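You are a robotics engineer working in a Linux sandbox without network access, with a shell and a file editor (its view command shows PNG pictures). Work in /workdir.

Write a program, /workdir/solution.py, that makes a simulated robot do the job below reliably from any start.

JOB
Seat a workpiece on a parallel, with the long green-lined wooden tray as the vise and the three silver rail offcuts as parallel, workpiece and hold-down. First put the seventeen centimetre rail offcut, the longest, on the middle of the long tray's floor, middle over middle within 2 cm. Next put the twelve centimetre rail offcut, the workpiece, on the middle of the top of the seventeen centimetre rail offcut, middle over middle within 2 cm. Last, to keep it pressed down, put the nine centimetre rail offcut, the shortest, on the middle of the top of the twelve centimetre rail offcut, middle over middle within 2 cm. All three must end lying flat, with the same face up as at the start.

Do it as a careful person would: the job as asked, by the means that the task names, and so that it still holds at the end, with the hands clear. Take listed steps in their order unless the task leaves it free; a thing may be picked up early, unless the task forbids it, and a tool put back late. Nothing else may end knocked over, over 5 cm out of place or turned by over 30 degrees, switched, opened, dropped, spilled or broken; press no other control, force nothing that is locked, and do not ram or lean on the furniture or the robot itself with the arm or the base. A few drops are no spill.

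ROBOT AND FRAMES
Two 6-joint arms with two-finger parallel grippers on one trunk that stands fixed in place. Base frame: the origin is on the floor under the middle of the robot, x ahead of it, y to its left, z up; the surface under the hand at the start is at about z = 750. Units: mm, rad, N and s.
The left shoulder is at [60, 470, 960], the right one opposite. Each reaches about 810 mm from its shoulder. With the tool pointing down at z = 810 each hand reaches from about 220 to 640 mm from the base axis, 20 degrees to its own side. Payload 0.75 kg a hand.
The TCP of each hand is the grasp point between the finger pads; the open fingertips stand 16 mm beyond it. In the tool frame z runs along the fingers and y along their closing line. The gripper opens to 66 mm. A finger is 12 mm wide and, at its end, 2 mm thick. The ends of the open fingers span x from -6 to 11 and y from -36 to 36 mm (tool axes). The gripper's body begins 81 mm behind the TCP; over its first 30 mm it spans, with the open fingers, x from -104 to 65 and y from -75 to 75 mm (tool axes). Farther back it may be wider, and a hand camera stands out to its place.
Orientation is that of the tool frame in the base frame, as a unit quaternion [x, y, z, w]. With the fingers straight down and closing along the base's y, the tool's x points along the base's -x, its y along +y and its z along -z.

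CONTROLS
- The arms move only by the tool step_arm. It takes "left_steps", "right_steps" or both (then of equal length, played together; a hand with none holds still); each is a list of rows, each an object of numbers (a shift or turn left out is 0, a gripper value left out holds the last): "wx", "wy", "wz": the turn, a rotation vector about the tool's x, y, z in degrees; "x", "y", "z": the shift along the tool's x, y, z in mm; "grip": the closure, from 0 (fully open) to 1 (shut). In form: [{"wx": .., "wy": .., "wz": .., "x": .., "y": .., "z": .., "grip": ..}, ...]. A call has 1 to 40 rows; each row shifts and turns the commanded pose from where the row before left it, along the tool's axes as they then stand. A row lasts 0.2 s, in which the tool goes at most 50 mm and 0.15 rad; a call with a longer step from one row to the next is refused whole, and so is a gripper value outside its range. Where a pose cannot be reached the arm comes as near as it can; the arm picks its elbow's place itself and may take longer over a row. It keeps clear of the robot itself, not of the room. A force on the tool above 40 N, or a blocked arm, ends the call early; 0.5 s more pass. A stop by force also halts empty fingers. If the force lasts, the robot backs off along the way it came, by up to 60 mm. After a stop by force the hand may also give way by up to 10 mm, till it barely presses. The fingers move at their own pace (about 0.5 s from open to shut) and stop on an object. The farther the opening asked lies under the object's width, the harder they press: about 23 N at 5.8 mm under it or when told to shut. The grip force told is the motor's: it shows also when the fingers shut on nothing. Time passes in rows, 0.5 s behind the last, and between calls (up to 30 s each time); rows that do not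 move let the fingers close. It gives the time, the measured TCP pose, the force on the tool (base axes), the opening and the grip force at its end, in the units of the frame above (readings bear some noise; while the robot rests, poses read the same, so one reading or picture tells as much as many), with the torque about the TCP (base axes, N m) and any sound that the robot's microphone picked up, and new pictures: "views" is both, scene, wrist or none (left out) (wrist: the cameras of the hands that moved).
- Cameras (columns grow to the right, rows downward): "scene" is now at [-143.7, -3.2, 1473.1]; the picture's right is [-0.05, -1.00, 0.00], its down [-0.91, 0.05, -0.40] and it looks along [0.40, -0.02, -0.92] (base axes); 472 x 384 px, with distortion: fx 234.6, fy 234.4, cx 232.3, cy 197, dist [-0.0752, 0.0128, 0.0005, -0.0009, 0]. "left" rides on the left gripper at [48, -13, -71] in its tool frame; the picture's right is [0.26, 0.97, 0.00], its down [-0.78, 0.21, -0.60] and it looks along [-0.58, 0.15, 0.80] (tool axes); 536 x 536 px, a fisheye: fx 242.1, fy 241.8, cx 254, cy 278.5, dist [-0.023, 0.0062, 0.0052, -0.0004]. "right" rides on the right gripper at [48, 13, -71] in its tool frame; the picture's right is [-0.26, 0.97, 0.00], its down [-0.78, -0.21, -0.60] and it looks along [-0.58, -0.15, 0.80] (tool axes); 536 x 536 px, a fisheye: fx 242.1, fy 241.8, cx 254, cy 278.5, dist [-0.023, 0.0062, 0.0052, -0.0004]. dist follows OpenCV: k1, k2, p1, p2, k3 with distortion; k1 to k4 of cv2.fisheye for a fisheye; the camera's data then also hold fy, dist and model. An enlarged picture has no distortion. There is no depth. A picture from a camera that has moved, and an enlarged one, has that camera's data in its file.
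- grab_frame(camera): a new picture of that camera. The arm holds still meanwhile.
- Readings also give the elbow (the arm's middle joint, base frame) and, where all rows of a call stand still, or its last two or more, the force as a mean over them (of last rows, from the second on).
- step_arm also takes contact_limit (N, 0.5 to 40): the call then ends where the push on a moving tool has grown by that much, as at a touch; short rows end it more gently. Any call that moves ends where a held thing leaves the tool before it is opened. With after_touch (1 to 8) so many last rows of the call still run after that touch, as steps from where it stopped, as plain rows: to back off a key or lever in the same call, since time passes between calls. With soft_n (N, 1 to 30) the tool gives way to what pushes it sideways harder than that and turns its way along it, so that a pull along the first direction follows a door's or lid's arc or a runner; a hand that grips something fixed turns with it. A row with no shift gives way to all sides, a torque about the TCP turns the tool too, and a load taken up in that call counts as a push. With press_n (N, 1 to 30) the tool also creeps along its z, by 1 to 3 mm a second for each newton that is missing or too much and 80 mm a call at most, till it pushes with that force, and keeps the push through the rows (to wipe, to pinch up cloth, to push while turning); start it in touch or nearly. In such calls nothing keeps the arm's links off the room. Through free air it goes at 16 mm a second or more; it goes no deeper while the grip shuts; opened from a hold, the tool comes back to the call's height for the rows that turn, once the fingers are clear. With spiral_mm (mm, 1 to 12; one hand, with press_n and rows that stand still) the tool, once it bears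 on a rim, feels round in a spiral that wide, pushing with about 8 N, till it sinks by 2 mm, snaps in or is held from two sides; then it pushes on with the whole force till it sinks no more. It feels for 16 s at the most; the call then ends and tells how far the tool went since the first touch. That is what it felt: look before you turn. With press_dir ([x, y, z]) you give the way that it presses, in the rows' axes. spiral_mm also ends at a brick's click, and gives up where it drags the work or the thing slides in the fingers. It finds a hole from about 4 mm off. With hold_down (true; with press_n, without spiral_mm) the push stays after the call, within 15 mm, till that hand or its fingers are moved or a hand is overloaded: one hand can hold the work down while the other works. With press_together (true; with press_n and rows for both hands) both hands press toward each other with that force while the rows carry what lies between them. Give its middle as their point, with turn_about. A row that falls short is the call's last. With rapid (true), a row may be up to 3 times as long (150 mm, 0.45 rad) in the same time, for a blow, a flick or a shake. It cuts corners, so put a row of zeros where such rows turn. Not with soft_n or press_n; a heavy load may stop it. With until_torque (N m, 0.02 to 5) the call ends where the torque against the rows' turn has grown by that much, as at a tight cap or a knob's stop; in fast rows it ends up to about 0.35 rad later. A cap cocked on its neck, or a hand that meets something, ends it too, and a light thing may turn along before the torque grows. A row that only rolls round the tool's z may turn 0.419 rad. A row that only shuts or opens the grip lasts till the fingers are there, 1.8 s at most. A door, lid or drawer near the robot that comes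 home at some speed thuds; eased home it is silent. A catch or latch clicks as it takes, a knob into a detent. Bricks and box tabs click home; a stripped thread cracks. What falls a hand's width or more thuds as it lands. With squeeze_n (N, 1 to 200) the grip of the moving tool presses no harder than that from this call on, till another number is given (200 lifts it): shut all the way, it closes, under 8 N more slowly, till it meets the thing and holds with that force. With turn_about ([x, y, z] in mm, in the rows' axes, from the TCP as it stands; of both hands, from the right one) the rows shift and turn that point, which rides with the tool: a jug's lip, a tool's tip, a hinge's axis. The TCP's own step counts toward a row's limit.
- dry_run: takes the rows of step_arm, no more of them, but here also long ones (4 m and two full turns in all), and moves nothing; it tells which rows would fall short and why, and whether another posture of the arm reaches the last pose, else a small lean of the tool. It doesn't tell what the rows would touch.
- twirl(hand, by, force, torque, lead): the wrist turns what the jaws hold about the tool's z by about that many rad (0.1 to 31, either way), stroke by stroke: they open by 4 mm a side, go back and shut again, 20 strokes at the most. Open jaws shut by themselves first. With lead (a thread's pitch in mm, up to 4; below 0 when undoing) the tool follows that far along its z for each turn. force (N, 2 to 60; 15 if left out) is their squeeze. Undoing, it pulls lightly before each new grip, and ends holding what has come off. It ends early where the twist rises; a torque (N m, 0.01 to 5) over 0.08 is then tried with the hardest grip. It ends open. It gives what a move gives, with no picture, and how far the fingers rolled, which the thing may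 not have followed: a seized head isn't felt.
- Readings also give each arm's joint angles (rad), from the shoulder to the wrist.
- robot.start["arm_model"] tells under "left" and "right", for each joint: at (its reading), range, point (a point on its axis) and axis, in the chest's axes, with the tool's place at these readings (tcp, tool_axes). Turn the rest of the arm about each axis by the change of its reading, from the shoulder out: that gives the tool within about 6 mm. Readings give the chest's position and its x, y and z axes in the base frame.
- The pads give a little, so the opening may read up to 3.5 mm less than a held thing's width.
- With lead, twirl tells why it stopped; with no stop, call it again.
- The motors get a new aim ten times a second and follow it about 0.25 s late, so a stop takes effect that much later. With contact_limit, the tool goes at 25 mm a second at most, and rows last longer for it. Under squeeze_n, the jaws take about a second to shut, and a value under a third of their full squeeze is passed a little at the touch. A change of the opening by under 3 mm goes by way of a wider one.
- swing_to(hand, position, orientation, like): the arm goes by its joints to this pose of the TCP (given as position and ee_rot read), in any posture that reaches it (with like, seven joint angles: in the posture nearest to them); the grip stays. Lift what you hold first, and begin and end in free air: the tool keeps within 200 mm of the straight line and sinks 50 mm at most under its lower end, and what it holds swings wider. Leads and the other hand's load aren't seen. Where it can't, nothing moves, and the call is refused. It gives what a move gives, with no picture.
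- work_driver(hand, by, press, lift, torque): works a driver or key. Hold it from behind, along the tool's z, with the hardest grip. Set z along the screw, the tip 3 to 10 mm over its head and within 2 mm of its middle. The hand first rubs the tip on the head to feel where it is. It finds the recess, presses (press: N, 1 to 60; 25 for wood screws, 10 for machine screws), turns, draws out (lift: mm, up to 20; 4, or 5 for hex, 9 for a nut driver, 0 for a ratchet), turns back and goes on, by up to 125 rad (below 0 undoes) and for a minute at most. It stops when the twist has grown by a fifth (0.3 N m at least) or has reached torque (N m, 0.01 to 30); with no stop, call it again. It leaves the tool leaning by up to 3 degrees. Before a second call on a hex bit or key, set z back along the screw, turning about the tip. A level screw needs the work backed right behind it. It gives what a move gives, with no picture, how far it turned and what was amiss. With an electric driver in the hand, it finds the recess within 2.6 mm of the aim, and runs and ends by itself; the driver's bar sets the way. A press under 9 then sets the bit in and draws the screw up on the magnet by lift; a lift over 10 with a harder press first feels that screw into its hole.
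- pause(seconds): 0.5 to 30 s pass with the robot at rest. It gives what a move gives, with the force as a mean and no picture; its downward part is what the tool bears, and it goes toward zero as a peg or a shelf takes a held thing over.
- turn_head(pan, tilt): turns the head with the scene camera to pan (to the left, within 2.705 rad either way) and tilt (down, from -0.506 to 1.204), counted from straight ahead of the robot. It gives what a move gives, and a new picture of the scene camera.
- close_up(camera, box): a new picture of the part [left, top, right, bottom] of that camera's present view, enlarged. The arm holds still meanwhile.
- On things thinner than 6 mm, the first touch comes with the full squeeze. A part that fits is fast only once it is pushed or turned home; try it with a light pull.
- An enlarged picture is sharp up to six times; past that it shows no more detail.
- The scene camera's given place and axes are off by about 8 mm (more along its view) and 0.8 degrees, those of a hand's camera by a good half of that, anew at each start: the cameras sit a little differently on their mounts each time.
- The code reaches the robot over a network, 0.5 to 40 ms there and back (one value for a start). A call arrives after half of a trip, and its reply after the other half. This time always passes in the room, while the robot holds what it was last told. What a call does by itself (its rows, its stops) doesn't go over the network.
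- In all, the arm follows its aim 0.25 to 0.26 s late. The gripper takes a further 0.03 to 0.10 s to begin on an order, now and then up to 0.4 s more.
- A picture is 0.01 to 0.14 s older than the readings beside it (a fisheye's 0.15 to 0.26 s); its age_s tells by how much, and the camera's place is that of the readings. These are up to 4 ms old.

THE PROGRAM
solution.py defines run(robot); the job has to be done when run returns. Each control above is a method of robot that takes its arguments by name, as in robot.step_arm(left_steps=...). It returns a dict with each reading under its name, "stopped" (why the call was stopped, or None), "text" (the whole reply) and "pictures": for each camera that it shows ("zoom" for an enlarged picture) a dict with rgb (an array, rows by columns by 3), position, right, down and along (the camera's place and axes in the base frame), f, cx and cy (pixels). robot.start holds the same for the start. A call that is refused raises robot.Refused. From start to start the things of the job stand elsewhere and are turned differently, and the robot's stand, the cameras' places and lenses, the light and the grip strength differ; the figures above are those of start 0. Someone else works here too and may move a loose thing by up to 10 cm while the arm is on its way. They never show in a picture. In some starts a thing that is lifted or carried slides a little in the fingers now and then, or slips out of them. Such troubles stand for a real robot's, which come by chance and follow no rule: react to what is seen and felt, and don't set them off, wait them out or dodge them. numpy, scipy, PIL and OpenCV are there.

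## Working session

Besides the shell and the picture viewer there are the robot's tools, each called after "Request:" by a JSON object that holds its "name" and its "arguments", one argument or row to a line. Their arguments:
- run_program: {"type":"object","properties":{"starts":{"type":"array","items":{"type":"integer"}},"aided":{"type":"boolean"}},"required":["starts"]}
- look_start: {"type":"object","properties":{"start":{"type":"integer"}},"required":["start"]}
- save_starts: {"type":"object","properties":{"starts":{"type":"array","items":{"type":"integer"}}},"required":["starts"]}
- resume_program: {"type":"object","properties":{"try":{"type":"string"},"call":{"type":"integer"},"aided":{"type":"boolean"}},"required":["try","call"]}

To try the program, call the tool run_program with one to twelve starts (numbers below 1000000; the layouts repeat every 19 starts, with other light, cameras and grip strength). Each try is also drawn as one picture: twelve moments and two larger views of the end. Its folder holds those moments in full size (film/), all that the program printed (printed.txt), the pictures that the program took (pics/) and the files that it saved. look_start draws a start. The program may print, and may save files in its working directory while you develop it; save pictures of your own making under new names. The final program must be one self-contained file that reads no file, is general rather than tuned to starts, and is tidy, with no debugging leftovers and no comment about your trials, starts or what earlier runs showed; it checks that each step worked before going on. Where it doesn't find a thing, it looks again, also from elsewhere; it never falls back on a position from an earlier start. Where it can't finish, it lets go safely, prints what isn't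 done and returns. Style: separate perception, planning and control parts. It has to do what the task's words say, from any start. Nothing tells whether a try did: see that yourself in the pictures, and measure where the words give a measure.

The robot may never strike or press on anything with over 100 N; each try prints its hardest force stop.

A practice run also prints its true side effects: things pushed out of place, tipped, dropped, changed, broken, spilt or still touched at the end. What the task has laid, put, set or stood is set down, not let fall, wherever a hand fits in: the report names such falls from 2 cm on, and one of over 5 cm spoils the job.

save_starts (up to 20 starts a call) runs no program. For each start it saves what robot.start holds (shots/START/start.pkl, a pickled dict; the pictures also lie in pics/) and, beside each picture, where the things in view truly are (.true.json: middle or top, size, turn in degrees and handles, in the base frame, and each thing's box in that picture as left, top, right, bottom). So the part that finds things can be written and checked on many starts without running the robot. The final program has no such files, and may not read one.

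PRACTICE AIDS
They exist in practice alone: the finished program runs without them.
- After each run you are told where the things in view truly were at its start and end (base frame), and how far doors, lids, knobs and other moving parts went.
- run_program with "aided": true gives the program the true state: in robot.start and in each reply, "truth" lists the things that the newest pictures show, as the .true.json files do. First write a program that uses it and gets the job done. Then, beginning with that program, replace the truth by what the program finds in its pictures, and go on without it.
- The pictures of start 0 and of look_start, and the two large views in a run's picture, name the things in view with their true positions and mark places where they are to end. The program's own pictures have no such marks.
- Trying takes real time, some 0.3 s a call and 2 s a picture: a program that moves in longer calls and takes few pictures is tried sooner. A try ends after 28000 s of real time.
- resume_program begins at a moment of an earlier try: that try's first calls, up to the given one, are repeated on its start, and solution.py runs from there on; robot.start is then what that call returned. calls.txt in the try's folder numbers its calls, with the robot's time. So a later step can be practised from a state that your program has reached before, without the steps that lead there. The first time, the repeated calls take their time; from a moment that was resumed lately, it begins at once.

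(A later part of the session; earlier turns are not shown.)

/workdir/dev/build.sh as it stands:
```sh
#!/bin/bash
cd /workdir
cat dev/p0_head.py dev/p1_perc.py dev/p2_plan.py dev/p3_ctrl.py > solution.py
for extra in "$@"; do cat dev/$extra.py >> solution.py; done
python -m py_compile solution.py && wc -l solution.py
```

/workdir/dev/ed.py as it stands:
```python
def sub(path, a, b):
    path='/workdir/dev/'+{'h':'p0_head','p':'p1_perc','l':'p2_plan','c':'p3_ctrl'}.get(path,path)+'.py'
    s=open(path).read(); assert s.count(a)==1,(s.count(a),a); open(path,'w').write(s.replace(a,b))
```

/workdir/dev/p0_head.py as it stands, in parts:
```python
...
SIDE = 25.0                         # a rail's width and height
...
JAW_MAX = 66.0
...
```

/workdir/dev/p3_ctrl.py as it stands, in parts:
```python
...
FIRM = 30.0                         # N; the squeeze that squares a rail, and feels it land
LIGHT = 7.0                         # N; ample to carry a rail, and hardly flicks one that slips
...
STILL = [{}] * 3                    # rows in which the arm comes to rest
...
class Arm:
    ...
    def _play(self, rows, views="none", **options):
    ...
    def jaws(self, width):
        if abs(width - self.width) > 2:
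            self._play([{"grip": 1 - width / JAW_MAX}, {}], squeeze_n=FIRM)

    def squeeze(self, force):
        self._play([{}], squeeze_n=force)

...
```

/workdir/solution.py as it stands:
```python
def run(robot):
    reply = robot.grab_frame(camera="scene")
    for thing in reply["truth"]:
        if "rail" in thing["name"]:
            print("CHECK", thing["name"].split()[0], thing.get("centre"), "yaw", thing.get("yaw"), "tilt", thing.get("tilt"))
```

```bash
cd /workdir; dev/build.sh harness; cat dev/slips.py; python dev/slips.py 0 | sed 's/ | was true/|/; s/ | now true/|/; s/_start/_/' | cut -c1-150
```

```text
1589 solution.py
import re,glob,sys
for f in sorted(sum((glob.glob(f'/workdir/runs/{r}_*/trace.txt') for r in sys.argv[1:]),[])):
    L=open(f).read().split('\n'); n=None; 
    for i,l in enumerate(L):
        m=re.match(r'PLAN (\d+) (\w+) pitch (\S+) lean (\S+)',l)
        if m: n=m.group(1); side=m.group(2); pl=m.group(3),m.group(4); held='-'
        if l.startswith('     held'): held=re.search(r'\[(.*?)\]',l).group(1).split()[2]
        if 'STOPPED' in l and 'held thing' in l:
            row=re.search(r'row (\d+)',l).group(1); ps=re.findall(r'\[(.*?)\]',l); p=ps[-2 if side=='left' else -1]
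            prev=[x for x in L[:i] if re.match(r'   c\d+ t',x)][-1]; pp=re.search(r'at \[(.*?)\]',prev).group(1).split()
            def tr(lines):
                for x in lines:
                    m=re.search(rf'(?:track\w|\]) {n} .*?(true \[.*?\] \S+( TILT\d+)?)',x)
                    if m: return m.group(1).replace('.0','')
            print(f.split('/')[3],n,side[0],'p/l',*pl,'row',row,'heldz',held,'from',*pp,'stop',p,'| was',tr(L[:i][::-1]),'| now',tr(L[i:]))
```

```bash
cd /workdir; python dev/slips.py 010 011 012 013 014 015 016 017 018 019 020 021 022 025 | sed 's/ | was true/|/; s/ | now true/|/; s/_start/_/; s/| was None | now None//' | cut -c1-150; grep -l "^LIGHT" runs/0*/solution.py | cut -c6-8 | uniq | tr '\n' ' '; grep -E 'PLAN 90|STOPPED|find \[90\] 90' runs/025_start44/trace.txt | grep -B1 -A1 STOPPED | cut -c1-140
```

```text
022 023 024 025   #49 find [90] 90 [381.9 139.5 757.9] h-0.1 p0.6 
   STOPPED step_arm stopped in row 5 (left hand): the held thing left the tool; the comman [383.5, 133.8, 821.7] [299.7, -399.9, 1025.1]
  #52 find [90] 90 [382.3 115.8 758.1] h174.4 p1.3 
--
  #94 find [90] 90 [ 275.2 -103.2  760.5] h91.7 p0.7 
   STOPPED step_arm stopped in row 5 (right hand): the held thing left the tool; the comma [300.0, 399.6, 1025.3] [273.3, -100.4, 810.8]
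  #96 find [90] 90 [ 281.9 -105.7  766.6] h91.0 p11.2 Traceback (most recent call last):
  File "/workdir/dev/slips.py", line 9, in <module>
    row=re.search(r'row (\d+)',l).group(1); ps=re.findall(r'\[(.*?)\]',l); p=ps[-2 if side=='left' else -1]
                                                                             ~~^^^^^^^^^^^^^^^^^^^^^^^^^^^^
IndexError: list index out of range
```

```bash
cd /workdir; sed -i "s/p=ps\[-2 if side=='left' else -1\]/p=ps[-2 if side=='left' else -1] if len(ps)>1 else '?'/" dev/slips.py; python dev/slips.py 010 011 012 013 014 015 016 017 018 019 020 021 022 025 | sed 's/ | was true/|/; s/ | now true/|/; s/_start/_/; s/| was None | now None//' | cut -c1-150; for r in 016 017 018 019 020; do grep -h -m1 -E "^(SQUEEZE|LIGHT|FIRM|GRIP_)" $(ls runs/${r}_*/solution.py | head -1) | cut -c1-40; done
```

```text
011_0 170 r p/l 0 0 row 12 heldz 8.4 from 244. 85.8 814.1 stop ?| [245, 84, 805] 0| [273, 4, 763] 93
012_9 90 l p/l 25 0 row 6 heldz - from 315.9 145.5 794.5 stop ?| [321, 144, 763] -90| [320, 147, 763] -86
014_15 90 l p/l 5 0 row 25 heldz 9.2 from 295.6 247.5 849. stop ?| [286, 242, 839] -90| [416, 176, 763] 88 TILT180
017_13 90 l p/l 15 0 row 28 heldz 7.3 from 414.5 356.2 806.7 stop 417.4, 135.4, 833.9| [412, 351, 800] -91 TILT1| [411, 173, 772] 30 TILT13
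017_15 90 l p/l 5 0 row 15 heldz 7.9 from 293. 249.2 812.5 stop 353.0, 208.2, 804.9| [284, 244, 803] -90| [321, 215, 763] -128
018_21 120 r p/l 20 0 row 30 heldz 6.6 from 395.3 -244.7 810.2 stop 482.3, -84.5, 823.7| [403, -243, 803] -90| [480, -131, 784] -175 TILT15
018_21 120 r p/l 25 0 row 8 heldz 9.3 from 485.2 -85.8 823.1 stop 482.2, -8.1, 822.0| [490, -93, 816] 178 TILT1| [487, -23, 793] 178
018_22 120 r p/l 0 0 row 1 heldz - from 330.2 -313.1 812.7 stop 331.9, -311.1, 814.3| [331, -309, 763] -89| [327, -356, 763] -94 TILT90
018_22 90 r p/l 0 0 row 10 heldz 6.5 from 280.9 -12.1 809.5 stop 320.1, -109.0, 844.2| [278, -11, 803] 174| [283, -63, 763] -171 TILT90
018_24 120 r p/l 5 0 row 13 heldz 10.2 from 315.3 -299.2 811.6 stop 357.4, -227.8, 813.3| [319, -301, 805] -90| [346, -265, 763] 128 TILT90
018_25 120 r p/l 0 0 row 20 heldz 8.4 from 374.3 -306.8 812. stop 387.4, -269.7, 822.7| [371, -307, 805] -90| [388, -301, 763] 123 TILT90
018_25 120 r p/l 0 0 row 1 heldz - from 388.8 -300.6 812.3 stop 389.2, -299.8, 811.7| [388, -301, 763] 123 TILT90| [390, -309, 763] -159 TILT90
019_21 90 l p/l 0 0 row 4 heldz - from 395.7 264.2 793.5 stop 400.4, 264.3, 807.1| [394, 264, 763] -90| [396, 255, 763] -92
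019_24 170 r p/l 0 0 row 5 heldz - from 256.6 -128.9 791.7 stop 260.9, -122.9, 816.4| [257, -127, 763] 0| [265, -124, 763] -4
019_24 170 r p/l 0 0 row 5 heldz - from 270.6 -123.3 788.7 stop 265.4, -126.1, 814.0| [265, -124, 763] -4| [266, -125, 763] -5
019_24 170 r p/l 5 0 row 12 heldz 9.2 from 263.5 -129. 811.7 stop 352.2, -63.9, 804.8| [266, -125, 803] -4| [306, -83, 775] -18 TILT17
020_21 90 r p/l 25 0 row 10 heldz 7.6 from 486.9 -193.2 811.2 stop 496.7, -113.5, 846.1| [492, -200, 806] 179 TILT1| [503, -176, 773] 138 TILT14
020_21 90 r p/l 20 0 row 7 heldz 10.1 from 376.9 -71.6 813.1 stop 412.0, -104.2, 836.9| [381, -83, 806] 178| [386, -85, 763] -170
020_23 170 r p/l -5 0 row 5 heldz - from 267.2 -106.2 785.1 stop 270.0, -105.1, 811.0| [274, -114, 763] -8| [274, -114, 763] -8
020_25 170 r p/l 0 0 row 5 heldz - from 361.7 -137.5 793.2 stop 362.4, -135.3, 812.0| [364, -140, 768] -1| [347, -142, 768] -168 TILT90
020_25 170 r p/l -10 0 row 5 heldz - from 369.1 -97.7 797.7 stop 373.6, -101.4, 817.8| [373, -112, 768] -173 TILT90| [388, -109, 768] -126 TILT90
020_35 170 r p/l -2 -20 row 4 heldz - from 209.4 -65.3 772.2 stop 218.1, -68.1, 785.8| [206, -70, 763] 0| [205, -70, 763] -2
020_35 170 r p/l -2 -30 row 4 heldz - from 209.3 -64.8 773.8 stop 218.1, -70.0, 788.2| [205, -70, 763] -2| [206, -71, 763] -4
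020_35 170 r p/l -1 -25 row 4 heldz - from 212.2 -67.5 771.8 stop 222.1, -72.1, 785.5| [206, -71, 763] -4| [205, -72, 763] -5
020_35 170 r p/l -0 -30 row 4 heldz - from 210. -65.5 773.7 stop 215.5, -70.0, 783.3| [205, -72, 763] -5| [198, -70, 763] -6
022_13 90 l p/l 10 0 row 13 heldz 7.7 from 418.5 349.8 813.8 stop 419.4, 248.1, 810.6| [414, 353, 807] -90| [419, 285, 763] -136
022_13 90 l p/l 10 0 row 5 heldz - from 417.9 283.5 785.6 stop 422.9, 282.5, 813.0| [419, 285, 763] -136| [422, 292, 763] -126
022_13 90 l p/l 10 0 row 5 heldz - from 421.7 292.1 784.3 stop 428.0, 291.1, 812.8| [422, 292, 763] -126| [436, 304, 763] -127
022_13 90 l p/l 10 0 row 5 heldz - from 437.7 299.7 786.1 stop 442.5, 302.0, 813.0| [436, 304, 763] -127| [446, 311, 763] -128
022_15 120 l p/l 0 0 row 5 heldz - from 286.3 -15.9 786.8 stop 287.6, -14.6, 811.2| [283, -14, 763] -5| [282, -15, 763] -6
022_15 90 l p/l 0 0 row 7 heldz - from 402.2 177.2 800.1 stop 405.5, 203.6, 809.3| [403, 177, 774] 180 TILT15| [403, 209, 763] -180
022_22 90 r p/l 0 0 row 9 heldz 7.3 from 280.9 -13.2 810.1 stop 313.5, -99.7, 843.1| [278, -12, 803] 175| [275, -48, 763] -19 TILT90
022_23 170 r p/l -0 5 row 5 heldz - from 232.8 -55.3 782.4 stop 242.7, -53.6, 808.4| [235, -58, 763] 0| [245, -61, 763] -1
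022_23 90 l p/l 15 0 row 29 heldz 9.4 from 266.7 181.9 813.8 stop 377.9, 42.2, 850.6| [268, 186, 807] -90| [397, 105, 772] -90 TILT93
022_25 120 r p/l 0 0 row 20 heldz 6.7 from 281. -185. 811.3 stop 389.6, -234.4, 812.9| [282, -189, 805] 5| [377, -259, 776] 14 TILT13
022_25 90 r p/l 0 0 row 5 heldz - from 265.6 -33.1 783.9 stop 268.5, -31.1, 814.4| [269, -40, 763] -174| [288, -39, 763] -173 TILT90
025_38 170 r p/l 0 0 row 5 heldz - from 244.4 82.1 788.3 stop 246.6, 78.0, 816.8 
025_38 90 l p/l 15 0 row 5 heldz - from 335.2 346.2 781.4 stop 331.4, 341.9, 813.5 
025_39 170 r p/l 0 0 row 5 heldz - from 236.7 -117.6 789.1 stop 243.1, -116.5, 815.8 
025_41 170 r p/l 0 0 row 5 heldz - from 252.4 28.6 791.4 stop 254.7, 34.2, 819.3 
025_44 90 l p/l 0 0 row 5 heldz - from 387.4 135.8 784.7 stop 383.5, 133.8, 821.7 
025_44 90 r p/l 0 0 row 5 heldz - from 274.9 -99.7 782.6 stop 273.3, -100.4, 810.8 
025_45 90 l p/l 10 0 row 29 heldz 7.5 from 339.6 227.9 813.2 stop 426.6, 86.4, 830.7 
025_47 120 r p/l 5 0 row 3 heldz - from 427.2 -296.2 786.1 stop 433.5, -291.6, 813.1 
SQUEEZE = 7.0                       # N;
SQUEEZE = 7.0                       # N;
```

```bash
cd /workdir/dev; mkdir -p old/v9; cp p[0-3]_*.py old/v9/; grep -h 'jaws 0' ../runs/025_start4[0-5]/trace.txt | cut -c1-50 | head -5; grep -h -A4 'jaws 0' ../runs/025_start42/trace.txt | grep -o 'w2[0-9.]*' | head -6 | tr '\n' ' '; cat > /tmp/e.py <<'E'
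from ed import sub
sub('c','''    def squeeze(self, force):
        self._play([{}], squeeze_n=force)
''','''    def ease_grip(self):
        """Holds the rail lightly, with fingers that would not snap shut if it slipped."""
        self._play([{"grip": 1 - (SIDE - BITE) / JAW_MAX}], squeeze_n=LIGHT)
''')
sub('c','''        self.squeeze(FIRM)
''','''        self.jaws(0)
''')
sub('c','''        self._play(STILL)
        if self.width > SIDE - 6:''','''        self.jaws(0)
        if self.width > SIDE - 6:''')
sub('c','''        arm.squeeze(LIGHT)
''','''        arm.ease_grip()
''')
sub('c','''SAFE_Z = 885.0 ''','''BITE = 2.5                          # how far under a carried rail's width the fingers aim
SAFE_Z = 885.0 ''')
E
PYTHONPATH=. python /tmp/e.py; cat >> harness.py <<'E'
E
sed -i 's|^_wrap(Arm, "relax".*|&\nif hasattr(Arm, "ease_grip"): _wrap(Arm, "ease_grip", lambda r, arm: _p(f"  ease {arm.width} N{_S.get('"'grip'"' + arm.side)}"))|' harness.py; ./build.sh harness
```

```text
   c24 r jaws 0 -> 24.9 N30.4 at [321.9 -58.5 772.
   c67 r jaws 0 -> 24.7 N30.5 at [ 392.5 -242.9  7
   c115 l jaws 0 -> 24.5 N29.9 at [426.7 176.5 775
   c184 l jaws 0 -> 24.5 N29.9 at [432.8 173.4 761
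   c344 l jaws 0 -> 24.5 N29.5 at [383.5 134.3 739
w24.8 w25.1 w24.8 w25.0 w24.8 w25.0 1592 solution.py
```

Request:
{"name": "run_program", "arguments": {
  "starts": [38],
  "aided": true
}}

```text
start 38: the program ran to its end; ended at 199 s after 122 calls; force stops 0; side effects: none; picture: runs/032_start38/film.png
truly, at the start (base frame, mm): seventeen centimetre rail offcut middle [246.0, 83.0, 763.0], turned 0.0 degrees; capture tray top [373.0, -53.0, 755.0], turned 3.0 degrees; twelve centimetre rail offcut middle [285.0, -267.0, 763.0], turned -90.0 degrees; nine centimetre rail offcut middle [333.0, 343.0, 763.0], turned -90.0 degrees; capture tray middle [373.0, -53.0, 758.0], turned 3.0 degrees; eraser middle [515.0, -135.0, 756.0], turned -15.0 degrees; clock minutes button middle [521.0, -209.0, 771.0], slid to -0.0 (shut 0.0, open 3.0); sponge middle [550.0, 265.0, 766.0]; clock start button middle [521.0, -248.0, 771.0], slid to -0.0 (shut 0.0, open 3.0); clock rocker middle [569.0, -270.0, 813.0], turned to -6.0 degrees (shut -6.0, open 6.0); score card middle [560.0, -40.0, 750.0], turned -86.0 degrees; clock reset button middle [521.0, -287.0, 771.0], slid to -0.0 (shut 0.0, open 3.0); weighing tray middle [430.0, 420.0, 758.0], turned -90.0 degrees; kitchen scale tare button middle [564.0, 365.0, 769.0], slid to -0.0 (shut 0.0, open 2.0); chess clock middle [563.0, -270.0, 779.0], turned -90.0 degrees; clock power switch middle [521.0, -335.0, 772.0], slid to 14.0 (shut 0.0, open 14.0)
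truly, at the end (base frame, mm): seventeen centimetre rail offcut middle [372.0, -54.0, 768.0], turned 3.0 degrees; capture tray top [373.0, -53.0, 755.0], turned 3.0 degrees; twelve centimetre rail offcut middle [372.0, -53.0, 793.0], turned 3.0 degrees; nine centimetre rail offcut middle [372.0, -54.0, 818.0], turned 3.0 degrees; weighing tray middle [430.0, 420.0, 758.0], turned -90.0 degrees; clock rocker middle [569.0, -270.0, 813.0], turned to -6.0 degrees (shut -6.0, open 6.0); kitchen scale tare button middle [564.0, 365.0, 769.0], slid to -0.0 (shut 0.0, open 2.0); clock start button middle [521.0, -248.0, 771.0], slid to -0.0 (shut 0.0, open 3.0); sponge middle [550.0, 265.0, 766.0]; chess clock middle [563.0, -270.0, 779.0], turned -90.0 degrees; black king middle [608.0, -563.0, 834.0], turned -96.0 degrees; battery lid middle [610.0, -270.0, 778.0], turned to -0.0 degrees (shut 0.0, open 88.0); eraser middle [515.0, -135.0, 756.0], turned -15.0 degrees; kitchen scale middle [650.0, 420.0, 759.0], turned -90.0 degrees; black pawn middle [663.0, -512.0, 813.0], turned -90.0 degrees; capture tray middle [373.0, -53.0, 758.0], turned 3.0 degrees
truly, parts that move: clock minutes button slides from 0 (shut) to 3 (open) mm: -0 at the start, -0 to -0 on the way, -0 at the end; clock start button slides from 0 (shut) to 3 (open) mm: -0 at the start, -0 to -0 on the way, -0 at the end; clock rocker turns from -6 (shut) to 6 (open) degrees: -6 at the start, -6 to -6 on the way, -6 at the end; clock reset button slides from 0 (shut) to 3 (open) mm: -0 at the start, -0 to -0 on the way, -0 at the end; kitchen scale tare button slides from 0 (shut) to 2 (open) mm: -0 at the start, -0 to -0 on the way, -0 at the end; clock power switch slides from 0 (shut) to 14 (open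) mm: 14 at the start, 14 to 14 on the way, 14 at the end; battery lid turns from 0 (shut) to 88 (open) degrees: -0 at the start, -0 to -0 on the way, -0 at the end; battery lid catch slides from 0 (shut) to 9 (open) mm: 0 at the start, 0 to 0 on the way, 0 at the end
The three rails are stacked in the middle of the tray.
170r0 120r0 90l15 calls 122 pics 30 t 199 real 292
```

```bash
cd /workdir; grep -E 'ease|held \[|jaws 0' runs/032_start38/trace.txt | cut -c1-70
```

```text
   c23 r jaws 0 -> 24.3 N25.9 at [242.5  80.4 772.2]
  ease 25.2 N8.0
     held [3.6 0.9 8.8] h0.2 p2.2
     held [ 3.5  0.6 12.4] h0.2 p2.4
     held [ 3.5  0.4 12.2] h0.1 p2.4
   c33 r jaws 0 -> 24.8 N24.8 at [368.8 -57.6 789.2]
   c59 r jaws 0 -> 24.8 N26.1 at [ 285.4 -269.8  768.1]
  ease 25.0 N8.8
     held [ 3.8 -0.9  9.2] h0.7 p1.0
     held [4.3 0.2 7.5] h0.6 p1.4
     held [4.3 0.2 7.5] h0.6 p1.4
   c69 r jaws 0 -> 24.9 N25.4 at [371.7 -54.2 808.8]
   c98 l jaws 0 -> 24.4 N26.3 at [332.  344.3 768.6]
  ease 25.0 N8.9
     held [3.2 0.7 8.2] h0.3 p-14.3
     held [ 3.9  0.7 11.5] h-0.2 p-16.5
     held [ 4.   0.9 11.2] h-0.3 p-16.1
   c109 l jaws 0 -> 24.8 N24.7 at [367.5 -57.1 840.3]
```

Request:
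{"name": "run_program", "arguments": {
  "starts": [13,15,21,22,23,24,25,39,41,44,45,47],
  "aided": true
}}

```text
start 13: the program ran to its end; ended at 326 s after 205 calls; force stops 0; side effects: none; picture: runs/033_start13/film.png
truly, at the start (base frame, mm): seventeen centimetre rail offcut middle [336.0, -73.0, 763.0], turned 0.0 degrees; capture tray top [435.0, 20.0, 755.0], turned -176.0 degrees; twelve centimetre rail offcut middle [307.0, -211.0, 763.0], turned -90.0 degrees; nine centimetre rail offcut middle [412.0, 352.0, 763.0], turned -90.0 degrees; capture tray middle [435.0, 20.0, 758.0], turned -176.0 degrees; clock minutes button middle [571.0, -159.0, 771.0], slid to -0.0 (shut 0.0, open 3.0); eraser middle [565.0, -85.0, 756.0], turned -15.0 degrees; clock rocker middle [619.0, -220.0, 813.0], turned to -6.0 degrees (shut -6.0, open 6.0); chess clock middle [613.0, -220.0, 779.0], turned -90.0 degrees; score card middle [610.0, 10.0, 750.0], turned -86.0 degrees; sponge middle [600.0, 315.0, 766.0]
truly, at the end (base frame, mm): seventeen centimetre rail offcut middle [436.0, 19.0, 768.0], turned 4.0 degrees; capture tray top [435.0, 20.0, 755.0], turned -176.0 degrees; twelve centimetre rail offcut middle [436.0, 15.0, 793.0], turned -175.0 degrees; nine centimetre rail offcut middle [437.0, 15.0, 818.0], turned -174.0 degrees; weighing tray middle [480.0, 470.0, 758.0], turned -90.0 degrees; sponge middle [600.0, 315.0, 766.0]; kitchen scale tare button middle [614.0, 415.0, 769.0], slid to -0.0 (shut 0.0, open 2.0); clock reset button middle [571.0, -237.0, 771.0], slid to -0.0 (shut 0.0, open 3.0); clock start button middle [571.0, -198.0, 771.0], slid to -0.0 (shut 0.0, open 3.0); clock rocker middle [619.0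, -220.0, 813.0], turned to -6.0 degrees (shut -6.0, open 6.0); black king middle [658.0, -513.0, 834.0], turned -96.0 degrees; chess clock middle [613.0, -220.0, 779.0], turned -90.0 degrees; clock minutes button middle [571.0, -159.0, 771.0], slid to -0.0 (shut 0.0, open 3.0)
truly, parts that move: clock minutes button slides from 0 (shut) to 3 (open) mm: -0 at the start, -0 to -0 on the way, -0 at the end; clock rocker turns from -6 (shut) to 6 (open) degrees: -6 at the start, -6 to -6 on the way, -6 at the end; clock power switch slides from 0 (shut) to 14 (open) mm: 14 at the start, 14 to 14 on the way, 14 at the end; clock reset button slides from 0 (shut) to 3 (open) mm: -0 at the start, -0 to -0 on the way, -0 at the end; clock start button slides from 0 (shut) to 3 (open) mm: -0 at the start, -0 to -0 on the way, -0 at the end; kitchen scale tare button slides from 0 (shut) to 2 (open) mm: -0 at the start, -0 to -0 on the way, -0 at the end; battery lid turns from 0 (shut) to 88 (open) degrees: -0 at the start, -0 to -0 on the way, -0 at the end; ink pad lid turns from 0 (shut) to 130 (open) degrees: -0 at the start, -0 to -0 on the way, -0 at the end
Setback: the rail has slid to the fingertips.
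Setback: the left arm was stopped (stopped in row 11 (left hand): the held thing left the tool; the commanded pose is now the measured one).
The three rails are stacked in the middle of the tray.
Not confirmed: that a rail which fell has the same face up; its faces look alike.
170l15 120r15 120r20 90l10 90l10 calls 205 pics 50 t 326 real 542

start 15: the program ran to its end; ended at 428 s after 249 calls; force stops 0; side effects: none; picture: runs/033_start15/film.png
truly, at the start (base frame, mm): seventeen centimetre rail offcut middle [274.0, 26.0, 763.0], turned 0.0 degrees; capture tray top [379.0, 26.0, 755.0], turned -7.0 degrees; twelve centimetre rail offcut middle [274.0, -198.0, 763.0], turned -90.0 degrees; nine centimetre rail offcut middle [284.0, 243.0, 763.0], turned -90.0 degrees; capture tray middle [379.0, 26.0, 758.0], turned -7.0 degrees; clock rocker middle [569.0, -220.0, 813.0], turned to -6.0 degrees (shut -6.0, open 6.0); clock reset button middle [521.0, -237.0, 771.0], slid to -0.0 (shut 0.0, open 3.0); eraser middle [515.0, -85.0, 756.0], turned -15.0 degrees; clock power switch middle [521.0, -285.0, 772.0], slid to 14.0 (shut 0.0, open 14.0); chess clock middle [563.0, -220.0, 779.0], turned -90.0 degrees; battery lid middle [610.0, -220.0, 778.0], turned to -0.0 degrees (shut 0.0, open 88.0); score card middle [560.0, 10.0, 750.0], turned -86.0 degrees; sponge middle [550.0, 315.0, 766.0]; rubber stamp middle [670.0, 140.0, 789.0], turned -80.0 degrees; pencil middle [635.0, 10.0, 754.0], turned -96.0 degrees
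truly, at the end (base frame, mm): seventeen centimetre rail offcut middle [382.0, 23.0, 768.0], turned -6.0 degrees; capture tray top [382.0, 25.0, 755.0], turned -6.0 degrees; twelve centimetre rail offcut middle [383.0, 23.0, 793.0], turned -9.0 degrees; nine centimetre rail offcut middle [383.0, 21.0, 818.0], turned 174.0 degrees; weighing tray middle [430.0, 470.0, 758.0], turned -90.0 degrees; kitchen scale tare button middle [564.0, 415.0, 769.0], slid to -0.0 (shut 0.0, open 2.0); sponge middle [550.0, 315.0, 766.0]; clock reset button middle [521.0, -237.0, 771.0], slid to -0.0 (shut 0.0, open 3.0); clock rocker middle [569.0, -220.0, 813.0], turned to -6.0 degrees (shut -6.0, open 6.0); black king middle [608.0, -513.0, 834.0], turned -96.0 degrees; chess clock middle [563.0, -220.0, 779.0], turned -90.0 degrees; black pawn middle [663.0, -462.0, 813.0], turned -90.0 degrees; kitchen scale middle [650.0, 470.0, 759.0], turned -90.0 degrees
truly, parts that move: clock rocker turns from -6 (shut) to 6 (open) degrees: -6 at the start, -6 to -6 on the way, -6 at the end; clock reset button slides from 0 (shut) to 3 (open) mm: -0 at the start, -0 to -0 on the way, -0 at the end; clock power switch slides from 0 (shut) to 14 (open) mm: 14 at the start, 14 to 14 on the way, 14 at the end; battery lid turns from 0 (shut) to 88 (open) degrees: -0 at the start, -0 to -0 on the way, -0 at the end; kitchen scale tare button slides from 0 (shut) to 2 (open) mm: -0 at the start, -0 to -0 on the way, -0 at the end; clock start button slides from 0 (shut) to 3 (open) mm: -0 at the start, -0 to -0 on the way, -0 at the end; clock minutes button slides from 0 (shut) to 3 (open) mm: -0 at the start, -0 to -0 on the way, -0 at the end; battery lid catch slides from 0 (shut) to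 9 (open) mm: 0 at the start, 0 to 0 on the way, 0 at the end
Setback: the rail lies elsewhere now.
Setback: the left arm was stopped (stopped in row 5 (left hand): the held thing left the tool; the commanded pose is now the measured one).
Setback: the left arm was stopped (stopped in row 16 (left hand): the held thing left the tool; the commanded pose is now the measured one).
Setback: the right arm was stopped (stopped in row 18 (right hand): the held thing left the tool; the commanded pose is now the measured one).
Setback: the left arm was stopped (stopped in row 25 (left hand): the held thing left the tool; the commanded pose is now the measured one).
The three rails are stacked in the middle of the tray.
Not confirmed: that a rail which fell has the same face up; its faces look alike.
170l0 170l0 170l-10 170l-5 120r10 120r10 90l5 90l5 TILT twelve 90 calls 249 pics 62 t 428 real 673

start 21: the program ran to its end; ended at 549 s after 340 calls; force stops 0; side effects: none; picture: runs/033_start21/film.png
truly, at the start (base frame, mm): seventeen centimetre rail offcut middle [323.0, -74.0, 763.0], turned 0.0 degrees; capture tray top [491.0, -25.0, 755.0], turned -2.0 degrees; twelve centimetre rail offcut middle [404.0, -244.0, 763.0], turned -90.0 degrees; nine centimetre rail offcut middle [432.0, 181.0, 763.0], turned -90.0 degrees; capture tray middle [491.0, -25.0, 758.0], turned -2.0 degrees; sponge middle [600.0, 215.0, 766.0]; eraser middle [565.0, -185.0, 756.0], turned -15.0 degrees; weighing tray middle [480.0, 370.0, 758.0], turned -90.0 degrees; score card middle [610.0, -90.0, 750.0], turned -86.0 degrees; clock rocker middle [619.0, -320.0, 813.0], turned to -6.0 degrees (shut -6.0, open 6.0); kitchen scale tare button middle [614.0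, 315.0, 769.0], slid to -0.0 (shut 0.0, open 2.0); chess clock middle [613.0, -320.0, 779.0], turned -90.0 degrees; rubber stamp middle [720.0, 40.0, 789.0], turned -80.0 degrees
truly, at the end (base frame, mm): seventeen centimetre rail offcut middle [493.0, -24.0, 768.0], turned -2.0 degrees; capture tray top [493.0, -23.0, 755.0], turned -3.0 degrees; twelve centimetre rail offcut middle [493.0, -27.0, 793.0], turned 177.0 degrees; nine centimetre rail offcut middle [495.0, -33.0, 818.0], turned -8.0 degrees; weighing tray middle [480.0, 370.0, 758.0], turned -90.0 degrees; clock rocker middle [619.0, -320.0, 813.0], turned to -6.0 degrees (shut -6.0, open 6.0); chess clock middle [613.0, -320.0, 779.0], turned -90.0 degrees; kitchen scale tare button middle [614.0, 315.0, 769.0], slid to -0.0 (shut 0.0, open 2.0); eraser middle [565.0, -185.0, 756.0], turned -15.0 degrees; sponge middle [600.0, 215.0, 766.0]
truly, parts that move: clock rocker turns from -6 (shut) to 6 (open) degrees: -6 at the start, -6 to -6 on the way, -6 at the end; kitchen scale tare button slides from 0 (shut) to 2 (open) mm: -0 at the start, -0 to -0 on the way, -0 at the end; battery lid turns from 0 (shut) to 88 (open) degrees: -0 at the start, -0 to -0 on the way, -0 at the end; clock start button slides from 0 (shut) to 3 (open) mm: -0 at the start, -0 to -0 on the way, -0 at the end; clock minutes button slides from 0 (shut) to 3 (open) mm: -0 at the start, -0 to -0 on the way, -0 at the end; clock power switch slides from 0 (shut) to 14 (open) mm: 14 at the start, 14 to 14 on the way, 14 at the end; clock reset button slides from 0 (shut) to 3 (open) mm: -0 at the start, -0 to -0 on the way, -0 at the end; battery lid catch slides from 0 (shut) to 9 (open) mm: 0 at the start, 0 to 0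 on the way, 0 at the end
Setback: the right arm was stopped (stopped in row 1 (right hand): the held thing left the tool; the commanded pose is now the measured one).
Setback: the right arm has no way to move the rail.
Setback: the tray is not where it was.
Setback: the fingers are not around the rail's middle.
Setback: the right arm was stopped (stopped in row 5 (right hand): the held thing left the tool; the commanded pose is now the measured one).
Setback: the left arm was stopped (stopped in row 11 (left hand): the held thing left the tool; the commanded pose is now the measured one).
The three rails are stacked in the middle of the tray.
Not confirmed: that a rail which fell has the same face up; its faces look alike.
170r20 120r20 90l0relay 90r25 90l25relay 90r30 90r30 90l15relay 90r25 TILT nine 90 calls 340 pics 106 t 549 real 890

start 22: the program ran to its end; ended at 256 s after 168 calls; force stops 0; side effects: none; picture: runs/033_start22/film.png
truly, at the start (base frame, mm): seventeen centimetre rail offcut middle [253.0, 27.0, 763.0], turned 0.0 degrees; capture tray top [376.0, -114.0, 755.0], turned -6.0 degrees; twelve centimetre rail offcut middle [263.0, -292.0, 763.0], turned -90.0 degrees; nine centimetre rail offcut middle [412.0, 327.0, 763.0], turned -90.0 degrees; clock rocker middle [569.0, -270.0, 813.0], turned to -6.0 degrees (shut -6.0, open 6.0); clock reset button middle [521.0, -287.0, 771.0], slid to -0.0 (shut 0.0, open 3.0); clock start button middle [521.0, -248.0, 771.0], slid to -0.0 (shut 0.0, open 3.0); clock power switch middle [521.0, -335.0, 772.0], slid to 14.0 (shut 0.0, open 14.0); clock minutes button middle [521.0, -209.0, 771.0], slid to -0.0 (shut 0.0, open 3.0); chess clock middle [563.0, -270.0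, 779.0], turned -90.0 degrees; battery lid middle [610.0, -270.0, 778.0], turned to -0.0 degrees (shut 0.0, open 88.0); battery lid catch middle [616.0, -308.0, 781.0], slid to 0.0 (shut 0.0, open 9.0); eraser middle [515.0, -135.0, 756.0], turned -15.0 degrees; capture tray middle [376.0, -114.0, 758.0], turned -6.0 degrees; score card middle [560.0, -40.0, 750.0], turned -86.0 degrees; sponge middle [550.0, 265.0, 766.0]
truly, at the end (base frame, mm): seventeen centimetre rail offcut middle [377.0, -115.0, 768.0], turned -6.0 degrees; capture tray top [376.0, -114.0, 755.0], turned -6.0 degrees; twelve centimetre rail offcut middle [375.0, -115.0, 793.0], turned -6.0 degrees; nine centimetre rail offcut middle [377.0, -114.0, 818.0], turned 175.0 degrees; weighing tray middle [430.0, 420.0, 758.0], turned -90.0 degrees; clock rocker middle [569.0, -270.0, 813.0], turned to -6.0 degrees (shut -6.0, open 6.0); kitchen scale tare button middle [564.0, 365.0, 769.0], slid to -0.0 (shut 0.0, open 2.0); sponge middle [550.0, 265.0, 766.0]; chess clock middle [563.0, -270.0, 779.0], turned -90.0 degrees; capture tray middle [376.0, -114.0, 758.0], turned -6.0 degrees; black king middle [608.0, -563.0, 834.0], turned -96.0 degrees; battery lid middle [610.0, -270.0, 778.0], turned to -0.0 degrees (shut 0.0, open 88.0); eraser middle [515.0, -135.0, 756.0], turned -15.0 degrees; black pawn middle [663.0, -512.0, 813.0], turned -90.0 degrees; kitchen scale middle [650.0, 420.0, 759.0], turned -90.0 degrees
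truly, parts that move: clock rocker turns from -6 (shut) to 6 (open) degrees: -6 at the start, -6 to -6 on the way, -6 at the end; clock reset button slides from 0 (shut) to 3 (open) mm: -0 at the start, -0 to -0 on the way, -0 at the end; clock start button slides from 0 (shut) to 3 (open) mm: -0 at the start, -0 to -0 on the way, -0 at the end; clock power switch slides from 0 (shut) to 14 (open) mm: 14 at the start, 14 to 14 on the way, 14 at the end; clock minutes button slides from 0 (shut) to 3 (open) mm: -0 at the start, -0 to -0 on the way, -0 at the end; battery lid turns from 0 (shut) to 88 (open) degrees: -0 at the start, -0 to -0 on the way, -0 at the end; battery lid catch slides from 0 (shut) to 9 (open) mm: 0 at the start, 0 to 0 on the way, 0 at the end; kitchen scale tare button slides from 0 (shut) to 2 (open) mm: -0 at the start, -0 to -0 on the way, -0 at the end
The three rails are stacked in the middle of the tray.
170r0 120r0 90l0relay 90r0 calls 168 pics 41 t 256 real 474

start 23: the program ran to its end; ended at 290 s after 181 calls; force stops 0; side effects: none; picture: runs/033_start23/film.png
truly, at the start (base frame, mm): seventeen centimetre rail offcut middle [235.0, -58.0, 763.0], turned 0.0 degrees; capture tray top [380.0, -50.0, 755.0], turned 0.0 degrees; twelve centimetre rail offcut middle [290.0, -374.0, 763.0], turned -90.0 degrees; nine centimetre rail offcut middle [267.0, 185.0, 763.0], turned -90.0 degrees; capture tray middle [380.0, -50.0, 758.0], turned 0.0 degrees; clock rocker middle [569.0, -320.0, 813.0], turned to -6.0 degrees (shut -6.0, open 6.0); clock reset button middle [521.0, -337.0, 771.0], slid to -0.0 (shut 0.0, open 3.0); clock start button middle [521.0, -298.0, 771.0], slid to -0.0 (shut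 0.0, open 3.0); clock power switch middle [521.0, -385.0, 772.0], slid to 14.0 (shut 0.0, open 14.0); clock minutes button middle [521.0, -259.0, 771.0], slid to -0.0 (shut 0.0, open 3.0); chess clock middle [563.0, -320.0, 779.0], turned -90.0 degrees; sponge middle [550.0, 215.0, 766.0]; eraser middle [515.0, -185.0, 756.0], turned -15.0 degrees; battery lid middle [610.0, -320.0, 778.0], turned to -0.0 degrees (shut 0.0, open 88.0); score card middle [560.0, -90.0, 750.0], turned -86.0 degrees; rubber stamp middle [670.0, 40.0, 789.0], turned -80.0 degrees
truly, at the end (base frame, mm): seventeen centimetre rail offcut middle [381.0, -51.0, 768.0], turned 0.0 degrees; capture tray top [381.0, -50.0, 755.0], turned 0.0 degrees; twelve centimetre rail offcut middle [381.0, -51.0, 793.0], turned 180.0 degrees; nine centimetre rail offcut middle [379.0, -50.0, 818.0], turned 1.0 degrees; weighing tray middle [430.0, 370.0, 758.0], turned -90.0 degrees; clock rocker middle [569.0, -320.0, 813.0], turned to -6.0 degrees (shut -6.0, open 6.0); clock start button middle [521.0, -298.0, 771.0], slid to -0.0 (shut 0.0, open 3.0); clock minutes button middle [521.0, -259.0, 771.0], slid to -0.0 (shut 0.0, open 3.0); kitchen scale tare button middle [564.0, 315.0, 769.0], slid to -0.0 (shut 0.0, open 2.0); chess clock middle [563.0, -320.0, 779.0], turned -90.0 degrees; sponge middle [550.0, 215.0, 766.0]; battery lid middle [610.0, -320.0, 778.0], turned to -0.0 degrees (shut 0.0, open 88.0); eraser middle [515.0, -185.0, 756.0], turned -15.0 degrees; black king middle [608.0, -613.0, 834.0], turned -96.0 degrees; kitchen scale middle [650.0, 370.0, 759.0], turned -90.0 degrees
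truly, parts that move: clock rocker turns from -6 (shut) to 6 (open) degrees: -6 at the start, -6 to -6 on the way, -6 at the end; clock reset button slides from 0 (shut) to 3 (open) mm: -0 at the start, -0 to -0 on the way, -0 at the end; clock start button slides from 0 (shut) to 3 (open) mm: -0 at the start, -0 to -0 on the way, -0 at the end; clock power switch slides from 0 (shut) to 14 (open) mm: 14 at the start, 14 to 14 on the way, 14 at the end; clock minutes button slides from 0 (shut) to 3 (open) mm: -0 at the start, -0 to -0 on the way, -0 at the end; battery lid turns from 0 (shut) to 88 (open) degrees: -0 at the start, -0 to -0 on the way, -0 at the end; battery lid catch slides from 0 (shut) to 9 (open) mm: 0 at the start, 0 to 0 on the way, 0 at the end; kitchen scale tare button slides from 0 (shut) to 2 (open) mm: -0 at the start, -0 to -0 on the way, -0 at the end
Setback: the rail lies elsewhere now.
Setback: the rail has slid to the fingertips.
Setback: the right arm was stopped (stopped in row 5 (right hand): the held thing left the tool; the commanded pose is now the measured one).
The three rails are stacked in the middle of the tray.
Not confirmed: that a rail which fell has the same face up; its faces look alike.
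170r-0L5 170r0 170r0 120r5 90l15 calls 181 pics 47 t 290 real 479

start 24: the program ran to its end; ended at 229 s after 147 calls; force stops 0; side effects: none; picture: runs/033_start24/film.png
truly, at the start (base frame, mm): seventeen centimetre rail offcut middle [257.0, -127.0, 763.0], turned 0.0 degrees; capture tray top [380.0, -8.0, 755.0], turned -176.0 degrees; twelve centimetre rail offcut middle [317.0, -301.0, 763.0], turned -90.0 degrees; nine centimetre rail offcut middle [307.0, 242.0, 763.0], turned -90.0 degrees; clock minutes button middle [521.0, -259.0, 771.0], slid to -0.0 (shut 0.0, open 3.0); capture tray middle [380.0, -8.0, 758.0], turned -176.0 degrees; clock start button middle [521.0, -298.0, 771.0], slid to -0.0 (shut 0.0, open 3.0); clock rocker middle [569.0, -320.0, 813.0], turned to -6.0 degrees (shut -6.0, open 6.0); eraser middle [515.0, -185.0, 756.0], turned -15.0 degrees; clock reset button middle [521.0, -337.0, 771.0], slid to -0.0 (shut 0.0, open 3.0); clock power switch middle [521.0, -385.0, 772.0], slid to 14.0 (shut 0.0, open 14.0); chess clock middle [563.0, -320.0, 779.0], turned -90.0 degrees; sponge middle [550.0, 215.0, 766.0]; battery lid middle [610.0, -320.0, 778.0], turned to -0.0 degrees (shut 0.0, open 88.0); score card middle [560.0, -90.0, 750.0], turned -86.0 degrees; weighing tray middle [430.0, 370.0, 758.0], turned -90.0 degrees
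truly, at the end (base frame, mm): seventeen centimetre rail offcut middle [381.0, -5.0, 768.0], turned 4.0 degrees; capture tray top [380.0, -8.0, 755.0], turned -176.0 degrees; twelve centimetre rail offcut middle [382.0, -4.0, 793.0], turned -176.0 degrees; nine centimetre rail offcut middle [382.0, -6.0, 818.0], turned -177.0 degrees; weighing tray middle [430.0, 370.0, 758.0], turned -90.0 degrees; clock rocker middle [569.0, -320.0, 813.0], turned to -6.0 degrees (shut -6.0, open 6.0); clock start button middle [521.0, -298.0, 771.0], slid to -0.0 (shut 0.0, open 3.0); clock minutes button middle [521.0, -259.0, 771.0], slid to -0.0 (shut 0.0, open 3.0); kitchen scale tare button middle [564.0, 315.0, 769.0], slid to -0.0 (shut 0.0, open 2.0); chess clock middle [563.0, -320.0, 779.0], turned -90.0 degrees; sponge middle [550.0, 215.0, 766.0]; battery lid middle [610.0, -320.0, 778.0], turned to -0.0 degrees (shut 0.0, open 88.0); eraser middle [515.0, -185.0, 756.0], turned -15.0 degrees; black king middle [608.0, -613.0, 834.0], turned -96.0 degrees; kitchen scale middle [650.0, 370.0, 759.0], turned -90.0 degrees
truly, parts that move: clock minutes button slides from 0 (shut) to 3 (open) mm: -0 at the start, -0 to -0 on the way, -0 at the end; clock start button slides from 0 (shut) to 3 (open) mm: -0 at the start, -0 to -0 on the way, -0 at the end; clock rocker turns from -6 (shut) to 6 (open) degrees: -6 at the start, -6 to -6 on the way, -6 at the end; clock reset button slides from 0 (shut) to 3 (open) mm: -0 at the start, -0 to -0 on the way, -0 at the end; clock power switch slides from 0 (shut) to 14 (open) mm: 14 at the start, 14 to 14 on the way, 14 at the end; battery lid turns from 0 (shut) to 88 (open) degrees: -0 at the start, -0 to -0 on the way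, -0 at the end; kitchen scale tare button slides from 0 (shut) to 2 (open) mm: -0 at the start, -0 to -0 on the way, -0 at the end; battery lid catch slides from 0 (shut) to 9 (open) mm: 0 at the start, 0 to 0 on the way, 0 at the end
Setback: the fingers are not around the rail's middle.
The three rails are stacked in the middle of the tray.
170r0 120r5 120r5 90l5 calls 147 pics 39 t 229 real 401

start 25: the program ran to its end; ended at 506 s after 305 calls; force stops 0; side effects: none; picture: runs/033_start25/film.png
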